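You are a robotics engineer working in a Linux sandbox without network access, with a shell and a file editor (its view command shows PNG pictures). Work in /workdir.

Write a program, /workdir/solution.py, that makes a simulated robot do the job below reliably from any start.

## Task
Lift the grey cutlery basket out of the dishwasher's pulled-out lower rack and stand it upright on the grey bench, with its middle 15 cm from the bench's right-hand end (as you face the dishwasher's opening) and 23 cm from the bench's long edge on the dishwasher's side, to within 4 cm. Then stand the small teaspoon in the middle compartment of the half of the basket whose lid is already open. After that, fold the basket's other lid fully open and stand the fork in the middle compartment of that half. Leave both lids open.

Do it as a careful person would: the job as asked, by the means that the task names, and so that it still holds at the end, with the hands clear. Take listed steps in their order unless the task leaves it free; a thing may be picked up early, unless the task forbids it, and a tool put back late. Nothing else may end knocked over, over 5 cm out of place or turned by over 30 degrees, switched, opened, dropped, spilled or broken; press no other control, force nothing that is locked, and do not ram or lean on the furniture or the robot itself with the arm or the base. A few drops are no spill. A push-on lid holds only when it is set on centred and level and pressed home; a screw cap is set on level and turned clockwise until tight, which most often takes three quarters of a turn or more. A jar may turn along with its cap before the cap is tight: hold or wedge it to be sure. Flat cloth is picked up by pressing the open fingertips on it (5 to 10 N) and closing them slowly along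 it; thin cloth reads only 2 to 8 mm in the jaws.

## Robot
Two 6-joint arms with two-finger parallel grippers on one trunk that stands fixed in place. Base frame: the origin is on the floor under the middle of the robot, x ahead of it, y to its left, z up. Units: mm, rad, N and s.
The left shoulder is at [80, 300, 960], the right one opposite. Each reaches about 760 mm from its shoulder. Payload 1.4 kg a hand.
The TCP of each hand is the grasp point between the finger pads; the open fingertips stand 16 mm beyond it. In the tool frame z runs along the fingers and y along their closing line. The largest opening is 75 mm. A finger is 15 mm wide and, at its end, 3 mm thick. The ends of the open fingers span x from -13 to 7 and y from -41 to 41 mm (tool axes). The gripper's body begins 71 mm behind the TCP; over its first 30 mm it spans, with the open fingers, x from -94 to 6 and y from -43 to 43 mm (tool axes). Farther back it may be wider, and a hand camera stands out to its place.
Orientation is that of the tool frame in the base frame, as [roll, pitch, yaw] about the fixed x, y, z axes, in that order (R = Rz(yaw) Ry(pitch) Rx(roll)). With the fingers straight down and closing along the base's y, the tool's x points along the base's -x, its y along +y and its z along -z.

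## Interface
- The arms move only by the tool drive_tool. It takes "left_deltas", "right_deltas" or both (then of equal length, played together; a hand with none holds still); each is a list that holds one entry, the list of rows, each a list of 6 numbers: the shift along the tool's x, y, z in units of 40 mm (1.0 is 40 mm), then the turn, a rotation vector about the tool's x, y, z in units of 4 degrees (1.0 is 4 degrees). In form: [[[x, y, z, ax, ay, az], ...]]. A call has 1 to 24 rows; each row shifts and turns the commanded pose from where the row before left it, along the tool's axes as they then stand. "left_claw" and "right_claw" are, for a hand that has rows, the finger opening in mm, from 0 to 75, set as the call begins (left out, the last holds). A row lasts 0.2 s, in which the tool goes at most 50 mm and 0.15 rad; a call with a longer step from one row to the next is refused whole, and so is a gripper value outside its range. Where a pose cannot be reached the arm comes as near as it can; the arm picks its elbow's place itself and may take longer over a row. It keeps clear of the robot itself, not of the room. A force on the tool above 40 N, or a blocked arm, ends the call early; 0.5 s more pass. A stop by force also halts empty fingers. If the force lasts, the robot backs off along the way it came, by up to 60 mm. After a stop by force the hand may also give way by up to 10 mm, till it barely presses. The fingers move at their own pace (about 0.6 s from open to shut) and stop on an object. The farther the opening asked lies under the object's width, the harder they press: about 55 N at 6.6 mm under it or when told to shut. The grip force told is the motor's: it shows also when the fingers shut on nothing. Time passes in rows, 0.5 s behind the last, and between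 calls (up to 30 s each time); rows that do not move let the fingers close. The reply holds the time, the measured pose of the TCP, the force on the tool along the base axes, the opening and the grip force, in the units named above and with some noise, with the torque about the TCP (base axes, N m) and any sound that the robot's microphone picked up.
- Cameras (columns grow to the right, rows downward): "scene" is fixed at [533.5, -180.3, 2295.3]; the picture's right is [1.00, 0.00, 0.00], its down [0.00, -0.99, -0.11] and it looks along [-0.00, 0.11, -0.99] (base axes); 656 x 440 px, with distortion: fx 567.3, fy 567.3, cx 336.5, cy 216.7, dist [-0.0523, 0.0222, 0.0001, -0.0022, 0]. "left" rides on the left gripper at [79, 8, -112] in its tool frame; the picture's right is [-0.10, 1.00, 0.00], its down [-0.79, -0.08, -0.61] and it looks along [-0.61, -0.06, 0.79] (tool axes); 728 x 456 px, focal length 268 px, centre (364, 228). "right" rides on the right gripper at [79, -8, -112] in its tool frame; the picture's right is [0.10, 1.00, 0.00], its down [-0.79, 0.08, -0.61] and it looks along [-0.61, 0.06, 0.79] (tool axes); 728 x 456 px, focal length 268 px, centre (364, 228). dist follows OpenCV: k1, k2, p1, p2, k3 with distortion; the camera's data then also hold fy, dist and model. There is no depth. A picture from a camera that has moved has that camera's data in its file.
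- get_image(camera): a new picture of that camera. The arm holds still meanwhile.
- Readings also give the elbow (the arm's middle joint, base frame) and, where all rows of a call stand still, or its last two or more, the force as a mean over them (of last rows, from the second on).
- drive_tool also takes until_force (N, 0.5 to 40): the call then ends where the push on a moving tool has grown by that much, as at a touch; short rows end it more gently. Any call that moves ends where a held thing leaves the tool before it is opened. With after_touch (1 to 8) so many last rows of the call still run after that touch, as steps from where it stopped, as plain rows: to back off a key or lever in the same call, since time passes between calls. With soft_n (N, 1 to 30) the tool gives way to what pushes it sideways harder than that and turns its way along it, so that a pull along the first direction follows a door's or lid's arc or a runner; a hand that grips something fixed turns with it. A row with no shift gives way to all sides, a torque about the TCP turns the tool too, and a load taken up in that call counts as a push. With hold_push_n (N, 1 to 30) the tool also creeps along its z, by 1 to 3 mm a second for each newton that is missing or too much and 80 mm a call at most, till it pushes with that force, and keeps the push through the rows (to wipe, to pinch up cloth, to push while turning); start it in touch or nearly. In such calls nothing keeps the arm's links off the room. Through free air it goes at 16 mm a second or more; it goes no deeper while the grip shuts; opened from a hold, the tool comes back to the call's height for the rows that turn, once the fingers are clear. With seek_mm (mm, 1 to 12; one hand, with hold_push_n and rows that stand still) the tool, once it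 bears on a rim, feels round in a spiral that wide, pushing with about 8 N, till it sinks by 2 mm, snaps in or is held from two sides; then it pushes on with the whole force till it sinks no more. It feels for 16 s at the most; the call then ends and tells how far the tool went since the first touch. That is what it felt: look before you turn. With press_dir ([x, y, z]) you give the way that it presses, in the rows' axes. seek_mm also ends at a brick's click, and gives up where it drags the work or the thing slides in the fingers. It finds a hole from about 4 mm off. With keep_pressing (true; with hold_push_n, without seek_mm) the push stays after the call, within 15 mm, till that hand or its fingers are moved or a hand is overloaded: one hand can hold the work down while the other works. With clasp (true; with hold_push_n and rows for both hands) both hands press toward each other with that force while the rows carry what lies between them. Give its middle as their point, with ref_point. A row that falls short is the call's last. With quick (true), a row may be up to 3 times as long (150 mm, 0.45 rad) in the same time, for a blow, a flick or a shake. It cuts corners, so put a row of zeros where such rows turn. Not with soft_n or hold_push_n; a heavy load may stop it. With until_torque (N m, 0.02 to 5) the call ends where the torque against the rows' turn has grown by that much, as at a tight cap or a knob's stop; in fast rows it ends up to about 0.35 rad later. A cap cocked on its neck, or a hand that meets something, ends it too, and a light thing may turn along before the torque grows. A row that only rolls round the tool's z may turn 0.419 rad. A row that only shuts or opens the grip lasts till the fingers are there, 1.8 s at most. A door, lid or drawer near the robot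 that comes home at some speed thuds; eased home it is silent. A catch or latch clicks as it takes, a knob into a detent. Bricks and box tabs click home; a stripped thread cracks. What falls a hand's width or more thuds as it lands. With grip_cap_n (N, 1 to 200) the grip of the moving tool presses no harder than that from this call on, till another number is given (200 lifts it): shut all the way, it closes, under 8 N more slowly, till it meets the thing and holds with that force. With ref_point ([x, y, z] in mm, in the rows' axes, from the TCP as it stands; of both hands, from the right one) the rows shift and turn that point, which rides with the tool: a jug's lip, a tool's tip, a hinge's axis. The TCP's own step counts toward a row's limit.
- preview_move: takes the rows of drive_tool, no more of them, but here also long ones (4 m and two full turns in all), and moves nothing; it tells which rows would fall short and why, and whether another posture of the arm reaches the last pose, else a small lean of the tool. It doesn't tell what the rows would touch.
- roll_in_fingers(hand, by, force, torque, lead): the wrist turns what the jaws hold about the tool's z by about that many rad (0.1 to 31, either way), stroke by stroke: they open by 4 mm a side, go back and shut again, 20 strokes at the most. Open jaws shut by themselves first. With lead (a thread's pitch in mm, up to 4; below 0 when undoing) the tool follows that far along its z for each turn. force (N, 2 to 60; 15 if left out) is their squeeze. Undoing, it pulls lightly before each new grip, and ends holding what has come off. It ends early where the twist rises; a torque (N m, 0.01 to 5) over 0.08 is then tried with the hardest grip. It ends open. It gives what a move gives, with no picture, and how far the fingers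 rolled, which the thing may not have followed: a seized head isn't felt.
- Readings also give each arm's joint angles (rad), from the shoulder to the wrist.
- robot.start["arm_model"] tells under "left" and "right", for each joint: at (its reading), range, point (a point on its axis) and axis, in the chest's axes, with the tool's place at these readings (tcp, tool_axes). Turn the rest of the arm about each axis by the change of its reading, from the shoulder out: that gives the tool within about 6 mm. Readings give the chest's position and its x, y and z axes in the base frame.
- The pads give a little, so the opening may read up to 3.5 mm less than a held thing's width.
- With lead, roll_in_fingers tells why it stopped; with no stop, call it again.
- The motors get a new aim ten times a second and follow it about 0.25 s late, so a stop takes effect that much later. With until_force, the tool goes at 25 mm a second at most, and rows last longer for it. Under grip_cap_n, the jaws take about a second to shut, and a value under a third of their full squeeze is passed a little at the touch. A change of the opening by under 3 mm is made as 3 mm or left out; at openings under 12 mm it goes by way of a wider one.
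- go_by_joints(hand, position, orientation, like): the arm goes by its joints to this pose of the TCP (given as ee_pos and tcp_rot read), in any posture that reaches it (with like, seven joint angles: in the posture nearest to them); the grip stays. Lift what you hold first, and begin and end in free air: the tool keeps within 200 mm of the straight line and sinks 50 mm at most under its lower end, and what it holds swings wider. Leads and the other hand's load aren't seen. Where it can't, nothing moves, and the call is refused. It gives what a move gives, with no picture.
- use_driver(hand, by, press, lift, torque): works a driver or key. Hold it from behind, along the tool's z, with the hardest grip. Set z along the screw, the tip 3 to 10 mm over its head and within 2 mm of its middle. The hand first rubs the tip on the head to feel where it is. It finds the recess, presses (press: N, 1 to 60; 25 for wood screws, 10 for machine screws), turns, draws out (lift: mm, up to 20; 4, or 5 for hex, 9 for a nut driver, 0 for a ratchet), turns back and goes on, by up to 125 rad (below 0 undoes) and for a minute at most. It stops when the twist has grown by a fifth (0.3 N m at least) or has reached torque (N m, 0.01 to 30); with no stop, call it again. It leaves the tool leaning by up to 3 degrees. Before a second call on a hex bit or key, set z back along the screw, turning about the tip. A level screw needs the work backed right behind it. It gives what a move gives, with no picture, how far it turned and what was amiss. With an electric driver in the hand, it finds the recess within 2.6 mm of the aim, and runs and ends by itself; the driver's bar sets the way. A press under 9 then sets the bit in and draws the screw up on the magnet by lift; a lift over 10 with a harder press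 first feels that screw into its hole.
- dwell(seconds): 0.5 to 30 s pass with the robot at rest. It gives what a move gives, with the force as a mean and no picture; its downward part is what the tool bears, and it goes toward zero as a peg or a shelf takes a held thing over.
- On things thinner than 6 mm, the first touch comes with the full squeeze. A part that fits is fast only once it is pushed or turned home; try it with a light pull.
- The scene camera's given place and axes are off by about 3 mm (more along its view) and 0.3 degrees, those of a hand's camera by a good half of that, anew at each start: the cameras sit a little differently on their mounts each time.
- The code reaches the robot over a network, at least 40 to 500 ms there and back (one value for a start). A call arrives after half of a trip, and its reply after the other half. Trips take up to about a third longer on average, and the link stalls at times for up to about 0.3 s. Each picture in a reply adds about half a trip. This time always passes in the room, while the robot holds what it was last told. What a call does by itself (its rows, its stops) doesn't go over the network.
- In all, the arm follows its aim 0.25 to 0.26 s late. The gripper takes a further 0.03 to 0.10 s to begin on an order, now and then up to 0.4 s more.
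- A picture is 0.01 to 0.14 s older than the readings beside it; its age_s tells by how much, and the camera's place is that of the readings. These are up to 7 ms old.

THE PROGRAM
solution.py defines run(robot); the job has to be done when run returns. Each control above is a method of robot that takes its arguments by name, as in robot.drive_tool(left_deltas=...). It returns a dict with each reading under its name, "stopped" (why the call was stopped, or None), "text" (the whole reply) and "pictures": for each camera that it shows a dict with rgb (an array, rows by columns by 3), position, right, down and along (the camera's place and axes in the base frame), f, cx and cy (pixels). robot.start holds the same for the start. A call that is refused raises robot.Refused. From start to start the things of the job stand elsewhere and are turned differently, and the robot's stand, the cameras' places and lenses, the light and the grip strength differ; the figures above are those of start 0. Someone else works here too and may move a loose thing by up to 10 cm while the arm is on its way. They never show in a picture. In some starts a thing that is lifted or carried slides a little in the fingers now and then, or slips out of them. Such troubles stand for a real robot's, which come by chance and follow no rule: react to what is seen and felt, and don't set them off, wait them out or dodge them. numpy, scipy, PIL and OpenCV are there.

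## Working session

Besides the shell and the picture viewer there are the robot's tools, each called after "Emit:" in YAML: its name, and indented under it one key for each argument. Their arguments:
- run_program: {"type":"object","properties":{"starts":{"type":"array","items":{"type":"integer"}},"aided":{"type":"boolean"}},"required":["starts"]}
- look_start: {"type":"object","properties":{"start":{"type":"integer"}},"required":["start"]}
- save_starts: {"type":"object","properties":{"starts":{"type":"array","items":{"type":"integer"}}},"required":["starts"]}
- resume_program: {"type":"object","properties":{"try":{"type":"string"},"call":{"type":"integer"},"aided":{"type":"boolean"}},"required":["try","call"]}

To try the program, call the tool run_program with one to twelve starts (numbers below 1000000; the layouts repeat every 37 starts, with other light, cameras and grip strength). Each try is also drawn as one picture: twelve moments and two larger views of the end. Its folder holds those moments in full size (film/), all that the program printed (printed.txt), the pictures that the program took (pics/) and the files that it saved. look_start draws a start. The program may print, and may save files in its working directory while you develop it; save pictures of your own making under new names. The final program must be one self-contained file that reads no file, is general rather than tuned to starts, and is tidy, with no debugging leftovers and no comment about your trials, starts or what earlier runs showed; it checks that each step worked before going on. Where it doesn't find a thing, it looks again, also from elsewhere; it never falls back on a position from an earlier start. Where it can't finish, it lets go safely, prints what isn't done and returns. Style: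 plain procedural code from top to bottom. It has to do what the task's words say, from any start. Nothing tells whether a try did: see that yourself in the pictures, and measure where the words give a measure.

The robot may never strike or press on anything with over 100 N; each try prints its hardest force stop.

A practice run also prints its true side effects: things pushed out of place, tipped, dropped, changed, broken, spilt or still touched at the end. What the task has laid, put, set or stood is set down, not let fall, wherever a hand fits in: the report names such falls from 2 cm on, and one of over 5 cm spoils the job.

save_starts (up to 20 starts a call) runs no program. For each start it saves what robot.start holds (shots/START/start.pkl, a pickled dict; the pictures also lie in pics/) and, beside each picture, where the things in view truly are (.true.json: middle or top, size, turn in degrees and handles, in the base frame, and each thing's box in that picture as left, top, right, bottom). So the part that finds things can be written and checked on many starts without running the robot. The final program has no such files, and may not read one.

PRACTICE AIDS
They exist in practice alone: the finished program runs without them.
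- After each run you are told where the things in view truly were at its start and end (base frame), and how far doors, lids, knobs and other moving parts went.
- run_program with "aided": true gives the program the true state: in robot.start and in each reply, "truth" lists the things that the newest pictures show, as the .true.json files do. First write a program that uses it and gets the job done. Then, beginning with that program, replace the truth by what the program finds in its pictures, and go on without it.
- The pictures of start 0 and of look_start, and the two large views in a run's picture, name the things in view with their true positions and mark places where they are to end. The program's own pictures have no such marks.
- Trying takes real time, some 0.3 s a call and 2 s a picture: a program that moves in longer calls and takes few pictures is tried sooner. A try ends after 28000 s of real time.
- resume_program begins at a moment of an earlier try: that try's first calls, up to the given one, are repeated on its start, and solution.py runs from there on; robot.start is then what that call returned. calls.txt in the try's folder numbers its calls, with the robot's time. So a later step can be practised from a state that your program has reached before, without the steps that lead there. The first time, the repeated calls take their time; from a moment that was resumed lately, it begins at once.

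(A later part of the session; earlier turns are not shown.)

```bash
cd /workdir; cat parts/30_planning* parts/40_motion*
```

```text
# ---------------------------------------------------------------- keeping clear of things

def box(pose, xs, ys, zs):
    spans = np.array([xs, ys, zs], float)
    return pose @ pose_of(spans.mean(1)), np.ptp(spans, axis=1) / 2


def obstacles(hand, skip=(), **supposed):
    """Boxes round all that this hand's arm must not meet, but for the named things, in the room as known or as supposed."""
    world, base = {**WORLD, **supposed}, np.eye(4)
    things = {'robot': [box(base, (-80, 162), (-432, 432), (793, 856)), box(base, (-40, 40), (-40, 40), (856, 2000))]
              + [box(base, (12, 108), (y - 48, y + 48), (856, 925)) for y in (-300, 300)]}
    for beside in set(SIDE) - {hand}:
        tool, shoulder, elbow, wrist = links(beside, read_joints(beside) + ARM[beside]['offset'])[:4]
        things['arm', beside] = [box(tool, (-100, 100), (-62, 62), (-240, 16))]
        for a, b in ((shoulder, elbow), (elbow, wrist)):
            along = turn(2, heading(b - a)) @ turn(1, np.arccos(unit(b - a)[2]))
            things['arm', beside].append(box(pose_of(a, along), (-60, 60), (-45, 45), (-45, norm(b - a) + 45)))
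    if 'bench' in world:
        washer = world['washer']
        things['bench'] = [box(world['bench'], (0, 1700), (0, BENCH_WIDTH), (-100, 0))]
        things['washer'] = [box(washer, (-300, 300), (-500, 138), (BENCH_TOP, 790)), box(washer, (-275, 275), (-500, 110), (790, 835)),
                            box(washer, (-305, 305), (-1100, -478), (0, 1650)), box(washer, (-95, 95), (-15, 12), (950, 1032))]
        things['rack'] = [box(washer, (-260, 260), (-500, 8), (835, 965))]
    if 'basket' in world:
        basket = world['basket']
        things['basket'] = [box(basket, (-3, 3), (-113, 113), (0, 120)), box(basket, (-13, 13), (-113, 113), (120, 131))]
        things['bar'] = [box(basket, (-10, 10), (-45, 45), (205, 219))]
        for half in (1, -1):
            things['basket'] += [box(basket, (half * 76, half * 81), (-113, 113), (0, 128)),
                                 box(basket, (-81, 81), (half * 28, half * 113), (0, 90)),
                                 box(basket, (-81, 81), (half * 108, half * 113), (90, 128)),
                                 box(basket, (-10, 10), (half * 100, half * 113), (128, 207))]
            things['bar'].append(box(basket, (-10, 10), (half * 45, half * 100), (196, 216)))
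            lid = hinge(basket, half, world['lids'][half])
            things['basket'] += [box(lid, (0, LID_WIDTH), (-99, 99), (-3, 3)), box(lid, (LID_WIDTH, TAB_END), (-20, 20), (-3, 3))]
    for name, pose in world['lying'].items():
        things[name] = [box(pose, CUTLERY[name][[0, -1], 0], (-14, 14), (0, CUTLERY[name][:, 2].max()))]
    for name, half in world['standing'].items():
        things[name] = [box(world['basket'], (half * 10, half * 110), (-60, 60), (90, np.ptp(CUTLERY[name][:, 0])))]
    boxes = [one for name, group in things.items() if name not in skip for one in group]
    return inv(np.array([pose for pose, _ in boxes])), np.array([size for _, size in boxes])


def around_basket(hand, *more):
    return obstacles(hand, skip=('basket', 'bar', *more))


def hand_balls(claw):
    """Balls (x, y, z, radius) in the tool frame that stand for the hand; those of the fingertips come first."""
    fin = [(5, 14), (-8, 14), (5, 5), (-15, 5), (5, -5), (-25, -5), (5, -15), (-35, -15), (5, -25), (-20, -25), (-46, -25),
           (5, -35), (-57, -35), (5, -45), (-30, -45), (-72, -45), (4, -55), (-20, -55), (-45, -55), (-70, -55), (-91, -55)]
    balls = [(x, side * (claw / 2 + 2 + face * 0.3 * (14 - z)), z, 2) for x, z in fin for side in (1, -1) for face in (0, 1)]
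    balls += [(x, y, -73, 12) for x in (-6, -32, -58, -84) for y in (-34, -11, 11, 34)]
    balls += [(-44, 0, z, 31) for z in (-105, -135, -165)]
    return np.array(balls + [(x, 0, -112, 12) for x in (0, 20, 40, 60)] + [(87, 0, -114, 22)], float)


def arm_balls(hand, q, claw, load):
    """Centres and radii of balls round the hand, its load and the arm, for joint angles of shape (n, 6)."""
    tool, shoulder, elbow, wrist, knuckle, motor = links(hand, q)
    local = np.vstack([hand_balls(claw), load])
    centres = local[:, :3] @ tool[:, :3, :3].transpose(0, 2, 1) + tool[:, None, :3, 3]
    limbs = [(knuckle + 70 * motor, 38), (wrist + 50 * motor, 35), (wrist, 42), (elbow, 55), ((shoulder + elbow) / 2, 40)]
    limbs += [(elbow + part * (wrist - elbow), 38) for part in (0.2, 0.4, 0.6, 0.8)]
    return np.concatenate([centres, np.stack([c for c, _ in limbs], 1)], 1), np.r_[local[:, 3], [r for _, r in limbs]]


def box_distance(boxes, points):
    """Signed distance from each point to the nearest box."""
    flat, nearest = points.reshape(-1, 3).T.astype(np.float32), np.inf
    for inverse, size in zip(*map(np.float32, boxes)):
        over = np.abs(inverse[:3, :3] @ flat + inverse[:3, 3:]) - size[:, None]
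        nearest = np.minimum(nearest, np.sqrt(np.square(np.maximum(over, 0)).sum(0)) + np.minimum(over.max(0), 0))
    return nearest.reshape(points.shape[:-1])


def clearance(hand, q, boxes, claw, load=NO_LOAD, tips=True):
    """The room that the arm has at each set of joint angles, toward the boxes and toward its own links."""
    q = q + ARM[hand]['offset']
    centres, radii = arm_balls(hand, q, claw, load)
    gaps = (box_distance(boxes, centres) - radii)[:, 0 if tips else 16:].min(1)
    shoulder, elbow, wrist, knuckle = links(hand, q)[1:5]
    outlying = np.r_[0, len(hand_balls(claw)) - 1 + np.arange(len(load) + 1)]
    for a, b in ((shoulder - [0, 0, 60], elbow), (elbow, wrist)):
        offset, limb = centres[:, outlying] - a[:, None], (b - a)[:, None]
        part = np.clip((offset * limb).sum(2) / np.square(limb).sum(2), 0, 1)[..., None]
        gaps = np.minimum(gaps, (norm(offset - part * limb, axis=2) - radii[outlying] - 35).min(1))
    outward = np.sum((knuckle - shoulder) * turn(2, SIDE[hand] * q[:, 0])[:, :, 0], 1)
    return np.minimum(gaps, outward - 40)


def joint_room(q):
    """How far the nearest joint is from its limit, or the elbow from being straight."""
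    return np.nan_to_num(np.minimum(np.minimum(q - JOINT_LOW, JOINT_HIGH - q).min(-1), q[..., 2] - 0.42), nan=-1)


def ease(hand, poses, boxes, claw, load=NO_LOAD, tips=True):
    """A mark in mm for each of n ways through k tool poses, shape (n, k, 4, 4); above zero it can be done."""
    q = joints_to_reach(hand, poses)
    marks = 200 * (joint_room(q).min(1) - 1.5 * DEG)
    able = marks > 0
    if able.any():
        gaps = clearance(hand, q[able].reshape(-1, 6), boxes, claw, load, tips)
        marks[able] = np.minimum(marks[able], gaps.reshape(able.sum(), -1).min(1))
    return marks


def joint_way(start, end, step):
    """Joint angles from start to end, the end included, so close that the tool moves by about step between them."""
    count = int(np.abs(end - start) @ [400, 350, 300, 200, 150, 60] / step) + 1
    return np.linspace(start, end, count + 1)[1:]


def route(hand, start, goal):
    """Sets of joint angles that lead to the goal through free air, or None."""
    boxes, claw, load = obstacles(hand), ARM[hand]['claw'], ARM[hand]['load']
    ends = np.array([start, goal])
    end_gaps = clearance(hand, ends, boxes, claw, load)

    def free(a, b):
        q = joint_way(a, b, 25)
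        needed = np.minimum(30, (end_gaps - 3 + 50 * norm(q[:, None] - ends, axis=2)).min(1))
        return all((clearance(hand, q[k::4], boxes, claw, load) > needed[k::4]).all() for k in range(min(4, len(q))))

    if free(start, goal):
        return [goal]
    random = np.random.default_rng(0)
    vias = start + random.random((900, 1)) * (goal - start) + random.normal(size=(900, 6)) * random.uniform(0.1, 0.8, (900, 1))
    vias = vias[joint_room(vias) > 5 * DEG]
    vias = vias[clearance(hand, vias, boxes, claw, load) > 45]
    from_start, to_goal = [], []
    for via in sorted(vias, key=lambda via: norm(via - ends, axis=1).sum())[:120]:
        from_start += [via] * free(start, via)
        to_goal += [via] * free(via, goal)
        if from_start and to_goal and from_start[-1] is to_goal[-1]:
            return [via, goal]
    return next(([a, b, goal] for a in from_start[:15] for b in to_goal[:15] if free(a, b)), None)


# ---------------------------------------------------------------- moving

def read_pose(hand):
    return pose_of(NOW[hand + '_ee_pos'], Rotation.from_euler('xyz', NOW[hand + '_tcp_rot']).as_matrix())


def read_joints(hand):
    q = joints_for(hand, read_pose(hand))
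    return q if np.isfinite(q).all() else np.delete(NOW[hand + '_joint angles'], 2)


def true_tool(hand, q):
    return tool_at(hand, q + ARM[hand]['offset'])


def joints_to_reach(hand, poses):
    return joints_for(hand, poses) - ARM[hand]['offset']


def tool_now(hand):
    return true_tool(hand, read_joints(hand))


def tool_aimed(hand):
    return true_tool(hand, ARM[hand]['aim'])


def rest_where_it_is(hand):
    ARM[hand].update(sent=read_pose(hand), aim=read_joints(hand), bias=np.zeros(6), lean=np.zeros(6))


def drive(hand, way, claw=None, **options):
    """Plays sets of joint angles as rows, with allowances for sag and friction."""
    arm = ARM[hand]
    if claw is not None:
        arm['claw'], options[hand + '_claw'] = claw, float(claw)
    rows = []
    for q in way:
        arm['lean'] = np.where(np.abs(q - arm['aim']) > 0.001, np.sign(q - arm['aim']), arm['lean'])
        command = np.clip(q + arm['bias'] + FRICTION * arm['lean'], JOINT_LOW + 0.002, JOINT_HIGH - 0.002)
        for pose in between(arm['sent'], tool_at(hand, command), 45, 0.14):
            move = inv(arm['sent']) @ pose
            rows.append(np.r_[move[:3, 3] / 40, spin_vector(move[:3, :3]) / (4 * DEG)].tolist())
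            arm['sent'] = pose
        arm['aim'] = q
    for first in range(0, len(rows), 24):
        NOW.update(WORLD['robot'].drive_tool(**{hand + '_deltas': [rows[first:first + 24]]}, **options))
        if NOW['stopped']:
            rest_where_it_is(hand)
            raise Setback('the %s arm was stopped: %s' % (hand, NOW['stopped']))


def settle(hand, within):
    """Leads the soft arm on till its readings are at the aim."""
    arm = ARM[hand]
    for _ in range(4):
        miss = inv(tool_aimed(hand)) @ tool_now(hand)
        if max(norm(miss[:3, 3]), 100 * norm(spin_vector(miss[:3, :3]))) < within:
            return
        error = arm['aim'] - read_joints(hand)
        arm['lean'] = np.where(np.abs(error) > 0.0015, np.sign(error), arm['lean'])
        arm['bias'] = np.clip(arm['bias'] + 0.9 * error, -0.1, 0.1)
        drive(hand, [arm['aim']])


def glide(hand, poses, step=25.0, within=2.0, claw=None):
    """Moves the tool in straight lines through the poses."""
    stops = [tool_aimed(hand)] + list(np.reshape(poses, (-1, 4, 4)))
    way = joints_to_reach(hand, np.concatenate([between(a, b, step) for a, b in zip(stops, stops[1:])]))
    if not np.isfinite(way).all() or (way < JOINT_LOW - 0.03).any() or (way > JOINT_HIGH + 0.03).any():
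        raise Setback('the %s arm cannot follow the line' % hand)
    drive(hand, way, claw)
    if within:
        settle(hand, within)


def travel(hand, goal, within=3.0, claw=None):
    """Goes through free air to a tool pose or to a set of joint angles."""
    goal = goal if np.ndim(goal) == 1 else joints_to_reach(hand, goal)
    vias = route(hand, ARM[hand]['aim'], goal) if np.isfinite(goal).all() else None
    if vias is None:
        raise Setback('the %s arm finds no free way' % hand)
    stops = [ARM[hand]['aim']] + vias
    drive(hand, np.concatenate([joint_way(a, b, 55) for a, b in zip(stops, stops[1:])]), claw)
    if within:
        settle(hand, within)


def set_claw(hand, claw, **options):
    drive(hand, [ARM[hand]['aim']] * 3, claw, **options)
    return NOW[hand + '_opening']


def park(hand):
    if np.abs(ARM[hand]['aim'] - PARKED).max() > 0.02:
        travel(hand, PARKED, within=None)


def sink_to_touch(hand, most):
    """Lowers the hand till it no longer follows its aim."""
    for _ in range(int(most / 4)):
        glide(hand, shifted(tool_aimed(hand), [0, 0, -4]), within=None)
        if tool_now(hand)[2, 3] - tool_aimed(hand)[2, 3] > 4.5:
            return
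    raise Setback('the %s hand meets nothing below it' % hand)


def check_grip(hand, least, most):
    if not least < NOW[hand + '_opening'] < most:
        raise Setback('the %s hand does not hold what it should: it is %.1f mm open' % (hand, NOW[hand + '_opening']))


def let_go(hand, claw):
    ARM[hand].update(load=NO_LOAD, holds=None)
    set_claw(hand, claw)


def other(hand):
    return 'left' if hand == 'right' else 'right'
```

```bash
cd /workdir; cat parts/45_looking* parts/50_basket* parts/55_lids* parts/60_cutlery* parts/90_run*
```

```text
# ---------------------------------------------------------------- looking

def calibrate(hand):
    """Fits the offsets of the arm's joints to all that its camera has seen of the room's edges."""
    arm = ARM[hand]
    q, seen, weight = (np.array(column) for column in zip(*arm['sightings']))

    def misfit(offset):
        twist = spin_vector(seen @ tool_at(hand, q + offset)[:, :3, :3].transpose(0, 2, 1))
        stray = tool_at(hand, AT_WORK + offset)[:3, 3] - tool_at(hand, AT_WORK)[:3, 3]
        return np.r_[(weight @ twist[..., None]).ravel(), offset / OFFSET_SPREAD, stray / 6]
    arm['offset'] = least_squares(misfit, arm['offset'], loss='soft_l1', f_scale=1.5).x


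def look(hand):
    """A picture from the hand's camera; it also improves the arm's calibration, unless the arm is loaded."""
    arm = ARM[hand]
    cam = camera_of(WORLD['robot'].get_image(camera=hand), hand)
    read = cam['pose'] @ inv(arm['mount'])
    q = joints_for(hand, read)
    hide_hand(cam, read, NOW[hand + '_opening'])
    cam['pose'] = true_tool(hand, q) @ arm['mount']
    if not len(arm['load']):
        twist, doubt = camera_twist(cam, room_yaws())
        weight = inv(np.linalg.cholesky(doubt + np.eye(3) * (0.25 * DEG) ** 2))
        arm['sightings'].append((q, spin(twist) @ true_tool(hand, q)[:3, :3], weight))
        calibrate(hand)
    cam['pose'] = true_tool(hand, q) @ arm['mount']
    return cam


def room_yaws():
    return [heading(WORLD[name][:, 0]) for name in ('washer', 'bench')]


def look_from(hand, eye, points, near):
    """Takes a picture of the points from about the given place, in a posture not far from the near one."""
    mount, random, count = ARM[hand]['mount'], np.random.default_rng(len(ARM[hand]['sightings'])), 6000
    eyes = eye + random.normal(size=(count, 3)) * random.uniform(10, 90, (count, 1))
    way = unit(points.mean(0) - eyes)
    rot = pointing(heading(way.T), -np.arcsin(way[:, 2]), random.uniform(-np.pi, np.pi, count)) @ turn(1, random.uniform(0.1, 0.4, count))
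    poses = pose_of(eyes - rot @ mount[:3, 3], rot)
    x, y, z = np.moveaxis((points - eyes[:, None]) @ rot @ mount[:3, :3], -1, 0)
    outside = np.maximum(np.maximum(np.abs(x / z) - 1.1, np.abs(y / z + 0.47) - 0.3), 0).max(1)
    q = joints_to_reach(hand, poses)
    cost = norm(eyes - eye, axis=1) / 50 + norm(q - near, axis=1) + 20 * outside + 100 * (joint_room(q) < 4 * DEG)
    likely = np.argsort(cost)[:500]
    room = ease(hand, poses[likely, None], obstacles(hand), ARM[hand]['claw'], ARM[hand]['load'])
    if room.max() < 15:
        raise Setback('the %s arm finds no place to look from' % hand)
    travel(hand, poses[likely[np.argmin(cost[likely] + np.maximum(35 - room, 0) / 6 + 100 * (room < 15))]], within=None)
    return look(hand)


def look_from_above():
    """A picture from the scene camera, with both arms out of the way."""
    for hand in SIDE:
        park(hand)
    cam = camera_of(WORLD['robot'].get_image(camera='scene'), 'scene')
    cam['pose'] = WORLD.setdefault('scene camera', cam['pose'])
    return cam


def survey():
    """Finds the dishwasher, the bench and the basket, and squares the scene camera with them."""
    for _ in range(3):
        cam = look_from_above()
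        for squared in (False, True):
            found = find_dishwasher(cam)
            bench = find_bench(cam, found[0]) if found else None
            if bench is None:
                break
            WORLD.update(washer=found[0], basket=found[1], bench=bench)
            if squared:
                return
            cam['pose'][:3, :3] = spin(camera_twist(cam, room_yaws())[0]) @ cam['pose'][:3, :3]
    raise Setback('the dishwasher, the basket or the bench is not in sight')


def find_basket():
    """Finds the basket from above, in the rack or on the bench."""
    for _ in range(3):
        cam = look_from_above()
        bars = [(abs(length - 226), middle, yaw) for foot in (BENCH_TOP, RACK_FLOOR)
                for middle, yaw, length in teal_bars(cam, foot + BAR_MIDDLE)]
        for misfit, middle, yaw in sorted(bars, key=lambda bar: bar[0]):
            across = yaw + np.pi / 2 * np.sign(turn(2, yaw)[:, 1] @ WORLD['basket'][:3, 0])
            basket = fit_basket([cam], upright(middle - [0, 0, BAR_MIDDLE], across), [10, 10, 1, 0.01, 0.01, 0.1])
            if misfit < 25 and basket is not None:
                WORLD['basket'] = upright(basket[:3, 3], heading(basket[:, 0]))
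                return
    raise Setback('the basket is not to be seen standing anywhere')


def note_basket(cam):
    """Takes the basket's pose and its lids' angles from a hand's picture; tells whether it showed them."""
    found = fit_basket([cam], WORLD['basket'], [14, 14, 10, 0.004, 0.004, 0.02])
    if found is not None:
        WORLD['basket'] = found
        for half in (1, -1):
            angle, fit = lid_angle(cam, found, half)
            if fit > 0.33:
                WORLD['lids'][half] = angle
    return found is not None


def measure_basket(hand, half, near):
    """Measures the basket and its lids with the hand's camera, from the side of one half."""
    corners = [(x, y, z) for x, z in ((0, 215), (half * 75, 128)) for y in (-115, 115)]
    for eye in np.array([(200, 0, 300), (240, 50, 260), (180, -50, 370)]) * [half, 1, 1]:
        if note_basket(look_from(hand, apply(WORLD['basket'], eye), apply(WORLD['basket'], corners), near)):
            return
        find_basket()
    raise Setback('the %s hand does not see the basket' % hand)


def find_piece(name):
    """Finds the piece on the bench: first from above, then from nearby with a hand's camera."""
    WORLD['lying'].pop(name, None)
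    finds = find_cutlery(look_from_above(), np.array([330, 0]), 520, 0.1)
    places = [pose[:3, 3] for merit, kind, pose in sorted(finds, key=lambda find: -find[0] - 0.2 * (find[1] == name)) if merit > 0.12]
    places = places[:3] + list(apply(WORLD['bench'], [(x, y, 0) for y in (450, 620, 80) for x in (130, 350)]))
    for place in places:
        hand = 'left' if place[1] > -60 else 'right'
        park(other(hand))
        square = place + np.array([(-90, 0, 0), (90, 0, 0), (0, -90, 0), (0, 90, 0)])
        try:
            cam = look_from(hand, place + [0, 0, 300], square, AT_WORK)
        except Setback:
            continue
        seen = {kind: pose for merit, kind, pose in find_cutlery(cam, place, 200, 6)[::-1] if merit > 0.26}
        WORLD['lying'].update({kind: pose for kind, pose in seen.items() if kind not in WORLD['standing']})
        if name in seen:
            return
    raise Setback('the %s is not to be seen on the bench' % name)
# ---------------------------------------------------------------- the basket

def combinations(*values):
    return [grid.ravel() for grid in np.meshgrid(*values, indexing='ij')]


def backed(poses, distance):
    """Tool poses drawn back along the fingers."""
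    return poses @ pose_of([0, 0, -distance])


def side_grip(half, skew, pitch, roll):
    """Tool poses in the basket's frame that pinch the bar from above and below, coming over the given half."""
    return backed(pose_of([0, 0, BAR_MIDDLE], pointing(np.pi * (half > 0) + skew, pitch, roll)), 11)


def basket_balls():
    """Balls round the basket's foot and rim, in its frame."""
    ring = [(x, y) for x in (-76, 76) for y in (-108, -54, 0, 54, 108)] + [(x, y) for x in (-25, 25) for y in (-108, 108)]
    return np.array([(x, y, z, 5) for x, y in ring for z in (5, 70, 123)], float)


def carried(balls, grip):
    """Balls in a thing's frame, as seen from the tool that grips it so."""
    return np.c_[apply(inv(grip), balls[:, :3]), balls[:, 3]]


def basket_goal():
    return apply(WORLD['bench'], [150, 230, 0])


def around_basket(hand, *more):
    return obstacles(hand, skip=('basket', 'handle', ('lid', 1), ('lid', -1), *more))


def stands_near(place):
    """For each way the basket may face, its roomiest pose near the place, and that room."""
    yaws = heading(WORLD['washer'][:, 0]) + np.arange(0, 360, 10) * DEG
    yaw, dx, dy = combinations(yaws, np.arange(-30, 31, 5), np.arange(-30, 31, 5))
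    stands, balls = upright(place + np.c_[dx, dy, 0 * dx], yaw), basket_balls()
    gaps = box_distance(around_basket(None, 'bench'), balls[:, :3] @ stands[:, :3, :3].transpose(0, 2, 1) + stands[:, None, :3, 3])
    room = np.minimum(gaps.min(1) - 5, 1.2 * (40 - np.hypot(dx, dy))).reshape(len(yaws), -1)
    return stands.reshape(len(yaws), -1, 4, 4)[range(len(yaws)), room.argmax(1)], room.max(1)


def plan_basket_move(hand, half):
    """The tool's poses, in the basket's frame, at taking and at leaving it, and where the basket is to stand."""
    stands, room = stands_near(basket_goal())
    stand, skew, pitch, roll = combinations(range(len(stands)), np.arange(-20, 21, 5) * DEG, np.arange(0, 9, 2) * DEG, [np.pi / 2, -np.pi / 2])
    take, leave = side_grip(half, skew, 0, roll), side_grip(half, skew, pitch, roll)
    marks = np.minimum(room[stand], 30)
    for poses in (WORLD['basket'] @ take, stands[stand] @ leave):
        ways = np.stack([backed(poses, 45), poses, shifted(poses, [0, 0, 170])], 1)
        marks = np.minimum(marks, ease(hand, ways, around_basket(hand), 50))
    best = np.argmax(marks - 40 * pitch - 5 * np.abs(skew))
    if marks[best] < 3:
        raise Setback('the basket cannot be brought to its place')
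    return take[best], leave[best], stands[stand[best]]


def level_way(hand, start, end, count=400):
    """Poses that carry a level load from start to end on the roomiest of many bows."""
    random, straight = np.random.default_rng(0), between(start, end, 30, 0.1)
    swell = np.sin(np.linspace(0, np.pi, len(straight) + 1)[1:])[:, None]
    bows = random.normal(size=(count, 1, 4)) * [70, 70, 30, 0.4] * np.linspace(0, 1.5, count)[:, None, None] * swell
    ways = pose_of(straight[:, :3, 3] + bows[..., :3], turn(2, bows[..., 3]) @ straight[:, :3, :3])
    marks = ease(hand, ways[:, 1::2], around_basket(hand), ARM[hand]['claw'], ARM[hand]['load'])
    if marks.max() < 5:
        raise Setback('there is no room to carry the basket')
    return ways[np.argmax(np.minimum(marks, 35) - np.linspace(0, 8, count))]


def carry_basket(hand):
    """Takes the basket by its handle and stands it at its goal."""
    half = min(WORLD['lids'], key=WORLD['lids'].get)
    take, leave, stand = plan_basket_move(hand, half)
    measure_basket(hand, half, joints_to_reach(hand, WORLD['basket'] @ take))
    travel(hand, WORLD['basket'] @ take @ pose_of([55, 0, -80]), claw=75)
    if not note_basket(look(hand)):
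        raise Setback('the basket is not where it was')
    glide(hand, backed(WORLD['basket'] @ take, 25), within=1.5, claw=45)
    glide(hand, WORLD['basket'] @ take, step=10, within=1.5)
    set_claw(hand, 0)
    check_grip(hand, 8, 18)
    ARM[hand].update(load=carried(basket_balls(), take), holds='basket')
    glide(hand, shifted(tool_aimed(hand), [0, 0, RACK_FLOOR + 200 - WORLD['basket'][2, 3]]), step=12, within=None)
    show(hand, 'lifted')
    check_grip(hand, 8, 18)
    pose = stand @ leave
    glide(hand, level_way(hand, tool_aimed(hand), shifted(pose, [0, 0, 290])), step=20, within=None)
    glide(hand, shifted(pose, [0, 0, 210]), step=20, within=None)
    show(hand, 'over')
    check_grip(hand, 8, 18)
    cam = camera_of(WORLD['robot'].get_image(camera='scene'), 'scene')
    cam['pose'] = WORLD['scene camera']
    held = tool_now(hand) @ inv(take)
    seen = fit_basket([cam], held, [15, 15, 2, 0.01, 0.01, 0.1])
    if seen is not None:
        print('held miss', apply(seen, [0, 0, BAR_MIDDLE]) - apply(held, [0, 0, BAR_MIDDLE]))
        take = inv(shifted(held, (seen - held)[:3] @ [0, 0, BAR_MIDDLE, 1] * [1, 1, 0])) @ tool_now(hand)
    for drop in (0, 90, 80):
        miss = (stand - tool_now(hand) @ inv(take))[:2, 3]
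        glide(hand, shifted(tool_aimed(hand), [*miss, -drop]), step=15, within=None)
        show(hand, 'foot miss %s' % miss)
    sink_to_touch(hand, 100)
    show(hand, 'touch')
    let_go(hand, 45)
    show(hand, 'let go')
    WORLD['basket'] = stand
    glide(hand, backed(tool_aimed(hand), 45), step=12, within=None)


def move_basket():
    for _ in range(5):
        if WORLD['basket'][2, 3] < BENCH_TOP + 40 and norm((WORLD['basket'][:3, 3] - basket_goal())[:2]) < 34:
            return
        carry_basket('right')
        find_basket()
    raise Setback('the basket does not stand at its place')
# ---------------------------------------------------------------- the lids

def plan_lid(hand, half, basket, count=3000):
    """The best way for the shut fingers to come under the lid's tab and sweep it open, and its mark."""
    random, start = np.random.default_rng(0), WORLD['lids'][half]
    skew, pitch, roll = random.uniform([-1.2, 0, -np.pi], [1.2, 0.6, np.pi], (count, 3)).T
    rot = basket[:3, :3] @ pointing(np.pi * (half > 0) + skew, pitch, roll)
    tips = [apply(hinge(basket, half, start), [[TAB_END + 22, 0, -26], [TAB_END - 5, 0, -24], [TAB_END - 5, 0, 8]])]
    tips += [apply(hinge(basket, half, angle), [[LID_WIDTH + 1, 0, 3]]) for angle in np.linspace(min(start + 0.3, LID_OPEN), LID_OPEN, 6)]
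    tips += [apply(hinge(basket, half, LID_OPEN), [[TAB_END, 0, -45]])]
    ways = pose_of(np.vstack(tips) - (rot @ FINGERTIP)[:, None], rot[:, None])
    marks = ease(hand, ways[:, [0, 1, 5, -2, -1]], around_basket(hand), 0)
    able = np.flatnonzero(marks > 0)
    if len(able):
        close = obstacles(hand, basket=basket, lids={1: LID_OPEN, -1: LID_OPEN})
        marks[able] = np.minimum(marks[able], 4 * ease(hand, ways[able][:, [1, 3, 5, -2]], close, 0, tips=False))
    choice = np.argmax(np.minimum(marks, 30) - 30 * pitch - 8 * np.maximum(np.cos(roll), 0) - 15 * np.abs(skew) - 100 * (marks < 5))
    return ways[choice], marks[choice] - 15 * abs(skew[choice])
# ---------------------------------------------------------------- the cutlery

def piece_balls(name):
    points = outline_of(name)[0][::3]
    return np.c_[points, np.full(len(points), 1.5)]


def piece_grip(place, slope, roll=np.pi):
    """Tool poses in a lying piece's frame, with the fingertips on the bench at a place along it.

    The fingers point toward the head and down by the slope.
    """
    rot = pointing(0 * slope, slope, roll)
    return pose_of(np.stack([place + 0 * slope, 0 * slope, 7 * np.abs(np.cos(slope))], -1) - rot @ FINGERTIP, rot)


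def raised(poses, heights):
    """Ways straight up from each of the poses."""
    return np.stack([shifted(poses, [0, 0, height]) for height in heights], -3)


def plan_standing(hand, name, grip, half, count=6000):
    """The best tool pose at which the piece, so gripped, stands head down in the half's middle compartment, and its mark."""
    random = np.random.default_rng(0)
    lean = random.normal(size=(count, 3)) * [0.15, 0.15, 0]
    rot = spin(lean) @ turn(2, random.uniform(-np.pi, np.pi, count)) @ turn(1, np.pi / 2)
    foot = np.c_[half * random.uniform(20, 60, count), random.uniform(-10, 10, count), random.uniform(7, 17, count)]
    poses = WORLD['basket'] @ pose_of(foot - rot @ (CUTLERY[name][-1] * [1, 0, 1]), rot) @ grip
    boxes, load = obstacles(hand, skip=('bench',)), carried(piece_balls(name), grip)
    marks = ease(hand, poses[:, None], boxes, 20, load)
    best = np.argsort(-marks)[:150]
    marks = np.minimum(marks[best], ease(hand, raised(poses[best], range(25, 176, 25)), boxes, 10, load))
    choice = np.argmax(marks - 0.2 * foot[best, 2])
    return poses[best[choice]], marks[choice]


def pick_marks(hand, name, places, grips):
    """Marks for taking or laying the piece at each place with each grip."""
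    poses = (places[:, None] @ grips).reshape(-1, 4, 4)
    return ease(hand, raised(poses, (0, 45, 90)), obstacles(hand, skip=('bench', name)), 50).reshape(len(places), -1)


def end_grips(name):
    """Grips near the handle's end, from which the piece can be lowered into the basket."""
    return piece_grip(CUTLERY[name][0, 0] + END_GRIP[name], np.array([58, 62, 66]) * DEG)


def middle_grips():
    slope, roll = combinations(np.arange(60, 121, 10) * DEG, [0, np.pi])
    return piece_grip(-28, slope, roll)


def check_piece(hand, name, grip):
    """Looks how the piece sits in the hand, and gives the tool's pose in the piece's frame."""
    check_grip(hand, 3, 16)
    cam = look(hand)
    tool = cam['pose'] @ inv(ARM[hand]['mount'])
    pose, strength = track_piece(cam, name, tool @ inv(grip), apply(grip, FINGERTIP), [6, 1.5, 1, 0.03, 0.08, 0.03])
    change = inv(tool @ inv(grip)) @ pose
    print('in hand', round(float(strength), 2), change[:3, 3], spin_vector(change[:3, :3]) / DEG, 'tip', apply(change, CUTLERY[name][-1] * [1, 0, 1]) - CUTLERY[name][-1] * [1, 0, 1])
    return grip


def pick_up(hand, name, grip):
    """Takes the piece from the bench, and tells how it sits in the hand: the tool's pose in the piece's frame."""
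    park(other(hand))
    lying = WORLD['lying'][name]
    over = shifted(lying @ grip, [0, 0, 70])
    set_claw(hand, 75)
    cam = look_from(hand, (over @ ARM[hand]['mount'])[:3, 3], apply(lying, CUTLERY[name][[0, -1]] * [1.1, 0, 1]), joints_to_reach(hand, over))
    finds = [pose for merit, kind, pose in find_cutlery(cam, lying[:3, 3], 130, 7) if kind == name and merit > 0.22]
    if not finds:
        raise Setback('the %s is not where it was' % name)
    WORLD['lying'][name] = lying = finds[0]
    print(name, 'seen', lying[:3, 3], heading(lying[:, 0]) / DEG)
    travel(hand, shifted(lying @ grip, [0, 0, 45]), claw=50)
    glide(hand, shifted(lying @ grip, [0, 0, 24]), step=12, within=1.5)
    lying, strength = track_piece(look(hand), name, lying, np.zeros(3), [4, 3, 4, 1e-3, 1e-3, 0.03])
    print(name, 'tracked', lying[:3, 3], heading(lying[:, 0]) / DEG, strength)
    if strength < 0.2:
        raise Setback('the %s is not where it was' % name)
    glide(hand, shifted(lying @ grip, [0, 0, 14]), step=12, within=1.5)
    sink_to_touch(hand, 44)
    show(hand, 'touch')
    set_claw(hand, 0)
    show(hand, 'shut')
    check_grip(hand, 3, 16)
    print('sits', (inv(lying) @ tool_now(hand))[:3, 3], grip[:3, 3])
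    del WORLD['lying'][name]
    ARM[hand].update(load=carried(piece_balls(name), grip), holds=name)
    check_piece(hand, name, grip)
    glide(hand, shifted(tool_aimed(hand), [0, 0, 80]), step=12)
    return check_piece(hand, name, grip)


def lay_down(hand, name, grip, place):
    travel(hand, shifted(place @ grip, [0, 0, 60]))
    glide(hand, shifted(place @ grip, [0, 0, 22]), step=12)
    check_grip(hand, 3, 16)
    sink_to_touch(hand, 56)
    let_go(hand, 40)
    WORLD['lying'][name] = place
    glide(hand, shifted(tool_aimed(hand), [0, 0, 70]), step=15, within=None)


def free_places(name):
    """Poses in which the piece may lie on the bench with room all round it."""
    x, y, yaw = combinations(np.arange(60, 520, 40), np.arange(60, 700, 40), np.arange(0, 360, 20) * DEG)
    places = WORLD['bench'] @ upright(np.c_[x, y, 0 * x], yaw)
    points = piece_balls(name)[::6, :3] @ places[:, :3, :3].transpose(0, 2, 1) + places[:, None, :3, 3]
    local = apply(inv(WORLD['bench']), points)
    on_top = (local[..., 0].min(1) > 40) & (np.abs(local[..., 1] - BENCH_WIDTH / 2).max(1) < BENCH_WIDTH / 2 - 45)
    return places[on_top & (box_distance(obstacles(None, skip=('bench', name)), points).min(1) > 45)]


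def lay_ready(name, taker):
    """Lays the piece anew, at a place and heading from which the taker can get it by its handle's end."""
    lying, places, grips = WORLD['lying'][name], free_places(name), middle_grips()
    for hand in SIDE:
        park(hand)
    ready = pick_marks(taker, name, places, end_grips(name)[1:2])[:, 0]
    places, ready = places[ready > 10], ready[ready > 10]
    options = []
    for hand in SIDE:
        marks = np.minimum(np.minimum(pick_marks(hand, name, places, grips), pick_marks(hand, name, lying[None], grips)), ready[:, None])
        worth = np.minimum(marks, 45) - 0.02 * norm(places[:, None, :3, 3] - lying[:3, 3], axis=2) - 10 * np.abs(grips[:, 0, 2])
        place, grip = np.unravel_index(worth.argmax(), worth.shape)
        options.append((marks[place, grip], hand, places[place], grips[grip]))
    mark, hand, place, grip = max(options, key=lambda option: option[0])
    print('lay ready', name, mark, hand, place[:3, 3], heading(place[:, 0]) / DEG, grip[:3, 2])
    if mark < 3:
        raise Setback('the %s is out of reach' % name)
    lay_down(hand, name, pick_up(hand, name, grip), place)


def put_in_basket(hand, name, grip, half):
    """Lowers the held piece into the middle compartment of the half and leaves it there."""
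    within_basket = inv(WORLD['basket']) @ plan_standing(hand, name, grip, half)[0]
    travel(hand, shifted(WORLD['basket'] @ within_basket, [0, 0, 175]))
    check_piece(hand, name, grip)
    if not note_basket(look(hand)):
        raise Setback('the basket is not where it was')
    pose = WORLD['basket'] @ within_basket
    glide(hand, shifted(pose, [0, 0, 140]), step=12, within=1.2)
    glide(hand, shifted(pose, [0, 0, 70]), step=10, within=1.5)
    look(hand); show(hand, 'half way')
    glide(hand, shifted(pose, [0, 0, 8]), step=8, within=None)
    look(hand); show(hand, 'in')
    sink_to_touch(hand, 40)
    show(hand, 'touch %s' % (inv(WORLD['basket']) @ tool_now(hand) @ inv(grip) @ [CUTLERY[name][-1, 0], 0, CUTLERY[name][-1, 2], 1]))
    check_grip(hand, 3, 16)
    let_go(hand, 28)
    WORLD['standing'][name] = half
    look(hand)
    glide(hand, backed(tool_aimed(hand), 70), step=10, within=None)
    look(hand)
    glide(hand, shifted(tool_aimed(hand), [0, 0, 90]), step=20, within=None)
    look(hand)


def stand_piece(name, half):
    grips = end_grips(name)
    hand = max(SIDE, key=lambda hand: plan_standing(hand, name, grips[1], half)[1])
    find_piece(name)
    for _ in range(3):
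        park(other(hand))
        marks = pick_marks(hand, name, WORLD['lying'][name][None], grips)[0]
        print(name, hand, 'marks', marks)
        if marks.max() > 15:
            grip = pick_up(hand, name, grips[np.argmax(np.minimum(marks, 30) + [0, 3, 0])])
            put_in_basket(hand, name, grip, half)
            return
        lay_ready(name, hand)
# ---------------------------------------------------------------- the job

def run(robot):
    NOW.update(robot.start)
    WORLD.update(robot=robot, lying={}, standing={}, lids={1: 0, -1: LID_OPEN})
    for hand in SIDE:
        mount = inv(read_pose(hand)) @ camera_of(robot.start, hand)['pose']
        ARM[hand] = {'offset': np.zeros(6), 'sightings': [], 'mount': mount, 'claw': 75, 'load': NO_LOAD, 'holds': None}
        rest_where_it_is(hand)
    survey()
    for hand in SIDE:
        look(hand)
    move_basket()
    open_lid(-1)
    stand_piece('teaspoon', -1)
    open_lid(1)
    stand_piece('fork', 1)
    look_from_above()
```

```bash
cd /workdir; cat dev/load.py dev/log_tail.py dev/t16.py dev/t33.py dev/v1.py dev/v2.py; sed -n '/^def plan_lid/,/^def piece_balls/p' runs/013_start21/solution.py; ls runs/013_start21 shots
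```

```text
"""Loads the parts into one namespace, for offline tests."""
import glob,pickle,json,sys,time
for f in sorted(glob.glob('/workdir/parts/[0-9]*.py')): exec(compile(open(f).read(),f,'exec'))
np.set_printoptions(precision=1,suppress=True,linewidth=170)
def shot(s):
    st=pickle.load(open(f'/workdir/shots/{s}/start.pkl','rb'));t={}
    for c in ('left','right','scene'): t.update({x['name']:x for x in json.load(open(f'/workdir/shots/{s}/pics/000_{c}.true.json'))['things']})
    return st,t
def grid(ims,cols):
    H=max(i.shape[0] for i in ims);W=max(i.shape[1] for i in ims)
    M=np.zeros((H*((len(ims)+cols-1)//cols),W*cols,3),np.uint8)
    for k,i in enumerate(ims): M[k//cols*H:k//cols*H+i.shape[0],k%cols*W:k%cols*W+i.shape[1]]=i
    return M
def bgr(rgb,sc=1,gamma=1):
    im=np.uint8(255*(np.clip(np.nan_to_num(rgb),0,255)/255)**gamma)[:,:,::-1]
    return np.ascontiguousarray(cv2.resize(im,None,fx=sc,fy=sc,interpolation=cv2.INTER_CUBIC if sc>1 else cv2.INTER_AREA))
def draw(img,c,P,col=(0,0,255),sc=1):
    P=np.asarray(P,float);Q=np.concatenate([np.linspace(a,b,12) for a,b in zip(P,P[1:])]) if len(P)>1 else P
    ok=apply(inv(c['pose']),Q)[:,2]>5
    uv=(project(c,Q[ok])+.5)*sc-.5
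    if len(uv)>1: cv2.polylines(img,[np.int32(np.clip(uv,-1e4,1e4)*16)],False,col,1,cv2.LINE_AA,4)
    elif len(uv): cv2.circle(img,tuple(np.int32(uv[0]*16).tolist()),32,col,-1,cv2.LINE_AA,4)
def ticks(im,x0,y0,res,step=20):
    im=np.ascontiguousarray(im)
    for x in range(int(np.ceil(x0/step)*step),int(x0+im.shape[1]*res),step):
        cv2.putText(im,str(x),(int((x-x0)/res),10),0,.35,(0,255,255))
        for y in range(int(np.ceil(y0/step)*step),int(y0+im.shape[0]*res),step):
            cv2.drawMarker(im,(int((x-x0)/res),int((y-y0)/res)),(0,0,255),cv2.MARKER_CROSS,5);cv2.putText(im,str(y),(0,int((y-y0)/res)),0,.35,(0,255,255))
    return im
def wrapd(a): return (a+180)%360-180
def log(run):
    a,_,b=str(run).partition(':')
    return pickle.load(open(glob.glob(f'/workdir/runs/{int(a):03d}_*{"start"+b if b else ""}/log.pkl')[0],'rb'))
def shots_of(run):
    st,L=log(run);out=[]
    for e in L:
        if e['call']=='get_image':
            n=e['args']['camera'];c=camera_of(e['reply'],n);c.update(name=n,e=e)
            if n!='scene': NOW.update(e['now']);c['q']=read_joints(n);c['read']=read_pose(n)
            out.append(c)
    return out
def truth(r): return {t['name']:t for t in r.get('truth',[])}
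def dots(im,c,P,col=(0,0,255),sc=1):
    for uv in project(c,P): cv2.circle(im,tuple(np.int32(np.clip(((uv+.5)*sc-.5)*16,-3e4,3e4)).tolist()),12,col,-1,cv2.LINE_AA,4)
def draw_basket(im,c,B,sc=1,col=(0,0,255)):
    y=np.linspace(-112.2,112.2,15);z=BAR_MIDDLE+5.7-BAR_BOW*(y/POST)**2
    for x in(-10.2,10.2): draw(im,c,apply(B,np.vstack([[x,-112.2,131],np.c_[0*y+x,y,z],[x,112.2,131]])),col,sc)
    draw(im,c,apply(B,[[81,-112,127],[81,112,127],[-81,112,127],[-81,-112,127],[81,-112,127]]),(0,255,0),sc)
class Replay:
    """Feeds logged pictures to look()."""
    def __init__(s): s.e=None
    def get_image(s,camera): return s.e['reply']
def replay_looks(run):
    st,L=log(run);R=Replay();NOW.update(st);WORLD.update(robot=R,lying={},standing={})
    c=camera_of(st,'scene');WORLD['washer'],WORLD['basket']=find_dishwasher(c);WORLD['bench']=find_bench(c,WORLD['washer']);WORLD['lids']={1:0,-1:LID_OPEN}
    for h in SIDE: ARM[h]=dict(offset=np.zeros(6),claw=75,load=NO_LOAD,sightings=[],mount=inv(read_pose(h))@camera_of(st,h)['pose'])
    for e in L:
        if e['call']=='get_image' and e['args']['camera']!='scene':
            R.e=e;NOW.update(e['now']);h=e['args']['camera'];c=look(h);c.update(name=h,e=e);yield c
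def logged_cam(L,k):
    """The picture of call k as look() gave it (pose with the offsets of the following call)."""
    e=L[k];h=e['args']['camera'];c=camera_of(e['reply'],h);nx=L[min(k+1,len(L)-1)];c.update(e=e,world=nx['world'],arm=nx['arm'])
    if h=='scene': c['pose']=nx['world'].get('scene camera',c['pose']);return c
    m=nx['arm'][h]['mount'];read=c['pose']@inv(m);hide_hand(c,read,e['now'][h+'_opening']);c['q']=joints_for(h,read)
    c['tool']=tool_at(h,c['q']+nx['arm'][h]['offset']);c['pose']=c['tool']@m;return c
def all_cams(run):
    st,L=log(run);return [logged_cam(L,k) for k,e in enumerate(L) if e['call']=='get_image']
def limits(hand,P,boxes,claw,load=NO_LOAD,n=4):
    q=joints_to_reach(hand,P)[None];c,r=arm_balls(hand,q+ARM[hand]['offset'],claw,load);nh=len(hand_balls(claw));out=[]
    G=np.array([box_distance((boxes[0][k:k+1],boxes[1][k:k+1]),c)[0]-r for k in range(len(boxes[0]))])
    for k in np.argsort(G.min(1))[:n]:
        b=G[k].argmin();nm='hand%s'%hand_balls(claw)[b].round() if b<nh else 'load' if b<nh+len(load) else 'limb%d'%(b-nh-len(load))
        out.append('%.0f %s~box%s'%(G[k,b],nm,(2*boxes[1][k]).round()))
    return ' | '.join(out)+' joints %.0f'%(joint_room(q)[0]/DEG)
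def state(L,k):
    e=L[k];WORLD.clear();WORLD.update(e['world']);ARM.update(e['arm']);NOW.update(e['now'])


# ---- development only
import pickle as _pickle, traceback as _tb
np.set_printoptions(precision=1, suppress=True, linewidth=170)
_LOG = []
class _Spy:
    def __init__(s, robot): s.r = robot; s.start = robot.start; s.Refused = robot.Refused; s.n = 0
    def __getattr__(s, name):
        def call(**k):
            r = getattr(s.r, name)(**k); s.n += 1
            import copy, sys
            f = sys._getframe(1); where = []
            while f and f.f_code.co_name != 'run': where.append(f.f_code.co_name); f = f.f_back
            _LOG.append(dict(n=s.n, call=name, args=k, reply=r, now={a: b for a, b in NOW.items() if a not in ('pictures', 'truth')}, arm=copy.deepcopy(ARM), world=copy.deepcopy({a: b for a, b in WORLD.items() if a != 'robot'}), where=where[::-1]))
            return r
        return call
def show(hand, tag=''):
    T, A = tool_now(hand), tool_aimed(hand)
    print(len(_LOG), tag, hand[0], 't', NOW['t'], 'p', T[:3, 3], 'err', T[:3, 3] - A[:3, 3], spin_vector(T[:3, :3] @ A[:3, :3].T) / DEG, 'F', NOW[hand + '_force'], 'open', NOW[hand + '_opening'])
_run = run
def run(robot):
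    try: _run(_Spy(robot))
    except Exception: print(_tb.format_exc())
    finally: _pickle.dump((robot.start, _LOG), open('log.pkl', 'wb'))
from load import *
def setup(s):
    st,t=shot(s);NOW.update(st);WORLD.clear();WORLD.update(lying={},standing={},lids={1:0,-1:LID_OPEN})
    for h in SIDE:
        ARM[h]=dict(offset=np.zeros(6),claw=75,load=NO_LOAD,sightings=[],mount=inv(read_pose(h))@camera_of(st,h)['pose'])
        T=tool_at(h,PARKED);NOW[h+'_ee_pos']=T[:3,3];NOW[h+'_tcp_rot']=Rotation.from_matrix(T[:3,:3]).as_euler('xyz');rest_where_it_is(h)
    c=camera_of(st,'scene');WORLD['washer'],WORLD['basket']=find_dishwasher(c);WORLD['bench']=find_bench(c,WORLD['washer'])
    return t
if __name__=='__main__':
  for s in (0,5,12,27):
    setup(s);B=WORLD['basket'];goal=apply(WORLD['bench'],[150,230,0]);print(s,goal)
    skew,roll=combinations(np.arange(-30,31,10)*DEG,[np.pi/2,-np.pi/2])
    G=side_grip(1,skew,0,roll)
    P=B@G;m=ease('right',np.stack([backed(P,60),P,shifted(P,[0,0,170])],1),obstacles('right',('handle',('lid',-1))),50);print('pick',m.reshape(-1,2).T)
    boxes=obstacles('right',('basket','handle',('lid',1),('lid',-1)))
    for psi in (55,65,75,85,95):
        dx,dy=combinations(np.arange(-24,25,6),np.arange(-24,25,6));S=upright(goal+np.c_[dx,dy,0*dx],(psi+180)*DEG)
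        bb=basket_balls();gap=(box_distance(obstacles('right',('basket','handle','bench',('lid',1),('lid',-1))),bb[:,:3]@S[0,:3,:3].T+S[:,None,:3,3])-5).min(1)
        mk=np.minimum(gap,40-np.hypot(dx,dy));k=mk.argmax();print(' psi',psi,dx[k],dy[k],mk[k].round())
        for pitch in (0,3,6):
            P=S[k]@side_grip(1,skew,pitch*DEG,roll);m=ease('right',np.stack([backed(P,50),P,shifted(P,[0,0,170])],1),boxes,50);print('   ',pitch,m.reshape(-1,2).T[0].round(),m.reshape(-1,2).T[1].round())
from t16 import *
for s,P in ((22,[(262,-283,0),(258,-285,-5),(262,-283,180)]),(0,[(322,-39,255),(322,-39,225),(322,-39,300),(322,-39,0),(322,-39,75)])):
  t=setup(s)
  for x,y,a in P:
    st=upright([x,y,710],a*DEG);WORLD['basket']=st
    for h in SIDE:
        t0=time.time();w,m=plan_lid(h,1,st);R=(inv(st)@w[0])[:3,:3]
        if m>-20: print(s,a,h,round(m,1),'z',R[:,2]*57,'x',R[:,0]*57,round(time.time()-t0,2),limits(h,w[-2],obstacles(h,lids={1:LID_OPEN,-1:LID_OPEN}),0,n=3))
from load import *
run=sys.argv[1];sel=eval('np.s_['+(sys.argv[2] if len(sys.argv)>2 else ':')+']');sc=float(sys.argv[3]) if len(sys.argv)>3 else 1
C=all_cams(run);ims=[]
for k in np.atleast_1d(np.arange(len(C))[list(sel) if isinstance(sel,tuple) else sel]):
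    c=C[k];W=c['world'];im=bgr(c['rgb'],sc,.7)
    if 'basket' in W:
        draw_basket(im,c,W['basket'],sc)
        for h in (1,-1): draw(im,c,apply(hinge(W['basket'],h,W['lids'][h]),[[0,-99,0],[70,-99,0],[70,-20,0],[79,-20,0],[79,20,0],[70,20,0],[70,99,0],[0,99,0]]),(255,128,0),sc)
    for n,P in W['lying'].items(): dots(im,c,apply(P,outline_of(n)[0][::2]),(0,255,255),sc)
    if c['name']!='scene' and c['arm'][c['name']]['holds'] in CUTLERY: dots(im,c,apply(c['tool'],c['arm'][c['name']]['load'][:,:3]),(255,0,255),sc)
    cv2.putText(im,f"{k} #{c['e']['n']} {c['name']} {'/'.join(c['e']['where'][-3:-2])}",(4,14),0,.5,(0,0,255),1);ims.append(im)
    print(k,c['e']['n'],c['name'],c['e']['where'][2:],'B',W['basket'][:3,3] if 'basket' in W else '',round(heading(W['basket'][:,0])/DEG,1) if 'basket' in W else '',np.array(list(W['lids'].values()))/DEG,c['arm'][c['name']]['offset']/DEG if c['name']!='scene' else '')
cv2.imwrite('view/a.png',grid(ims,max(2,int(1800/ims[0].shape[1]))))
from load import *
st,L=log(sys.argv[1]);a=int(sys.argv[2]);b=int(sys.argv[3]) if len(sys.argv)>3 else None
for e in L[a:b]:
    r=e['reply']
    if e['call']=='drive_tool':
        h='left' if 'left_deltas' in e['args'] else 'right'
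        NOW.update(r);ARM.update(e['arm']);T,A=tool_now(h),tool_aimed(h)
        print(e['n'],h[0],'/'.join(e['where'][-4:-1]),len(e['args'][h+'_deltas'][0]),'t',r['t'],T[:3,3],'err',T[:3,3]-A[:3,3],spin_vector(T[:3,:3]@A[:3,:3].T)/DEG,'bias',ARM[h]['bias']/DEG,r[h+'_opening'],r[h+'_force'],r['stopped'] or '',r.get('sound',''))
    else: print(e['n'],e['call'],e['args'])
def plan_lid(hand, half, count=3000):
    """The best way for the shut fingers to come under the lid's tab and sweep it open, and its mark."""
    random = np.random.default_rng(0)
    basket, start = WORLD['basket'], WORLD['lids'][half]
    skew, pitch, roll = random.uniform([-0.6, 0, -np.pi], [0.6, 0.6, np.pi], (count, 3)).T
    rot = basket[:3, :3] @ pointing(np.pi * (half > 0) + skew, pitch, roll)
    tips = [apply(hinge(basket, half, start), [[TAB_END + 22, 0, -26], [TAB_END - 5, 0, -24], [TAB_END - 5, 0, 8]])]
    tips += [apply(hinge(basket, half, angle), [[LID_WIDTH + 1, 0, 3]]) for angle in np.linspace(min(start + 0.3, LID_OPEN), LID_OPEN, 6)]
    tips += [apply(hinge(basket, half, LID_OPEN), [[TAB_END, 0, -45]])]
    ways = pose_of(np.vstack(tips) - (rot @ FINGERTIP)[:, None], rot[:, None])
    marks = ease(hand, ways[:, [0, 1, 5, -2, -1]], obstacles(hand, skip=('basket', 'handle', ('lid', 1), ('lid', -1))), 0)
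    choice = np.argmax(np.minimum(marks, 30) - 40 * pitch - 12 * np.maximum(np.cos(roll), 0) - 20 * np.abs(skew))
    return ways[choice], marks[choice]


def open_lid(half):
    """Sees to it that the lid of the half stands fully open."""
    hand = max(SIDE, key=lambda hand: plan_lid(hand, half)[1])
    park(other(hand))
    for attempt in range(5):
        measure_basket(hand, half, joints_to_reach(hand, plan_lid(hand, half)[0][-1]))
        if WORLD['lids'][half] > LID_OPEN - 7 * DEG:
            return
        way, mark = plan_lid(hand, half)
        if attempt == 4 or mark < 3:
            break
        set_claw(hand, 0)
        travel(hand, way[0], within=1.5)
        glide(hand, way[1], step=8, within=1.5)
        glide(hand, way[2:-1], step=6, within=None)
        WORLD['lids'][half] = LID_OPEN
        glide(hand, way[-1], step=12, within=None)
    raise Setback('the lid is not fully open')


# ---------------------------------------------------------------- the cutlery

def piece_balls(name):
runs/013_start21:
calls.txt
film
film.png
log.pkl
pics
printed.txt
solution.py

shots:
0
1
10
11
12
13
14
15
16
17
18
19
2
20
21
22
23
24
25
26
27
28
29
3
30
31
32
33
34
35
36
4
5
6
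7
8
9
```

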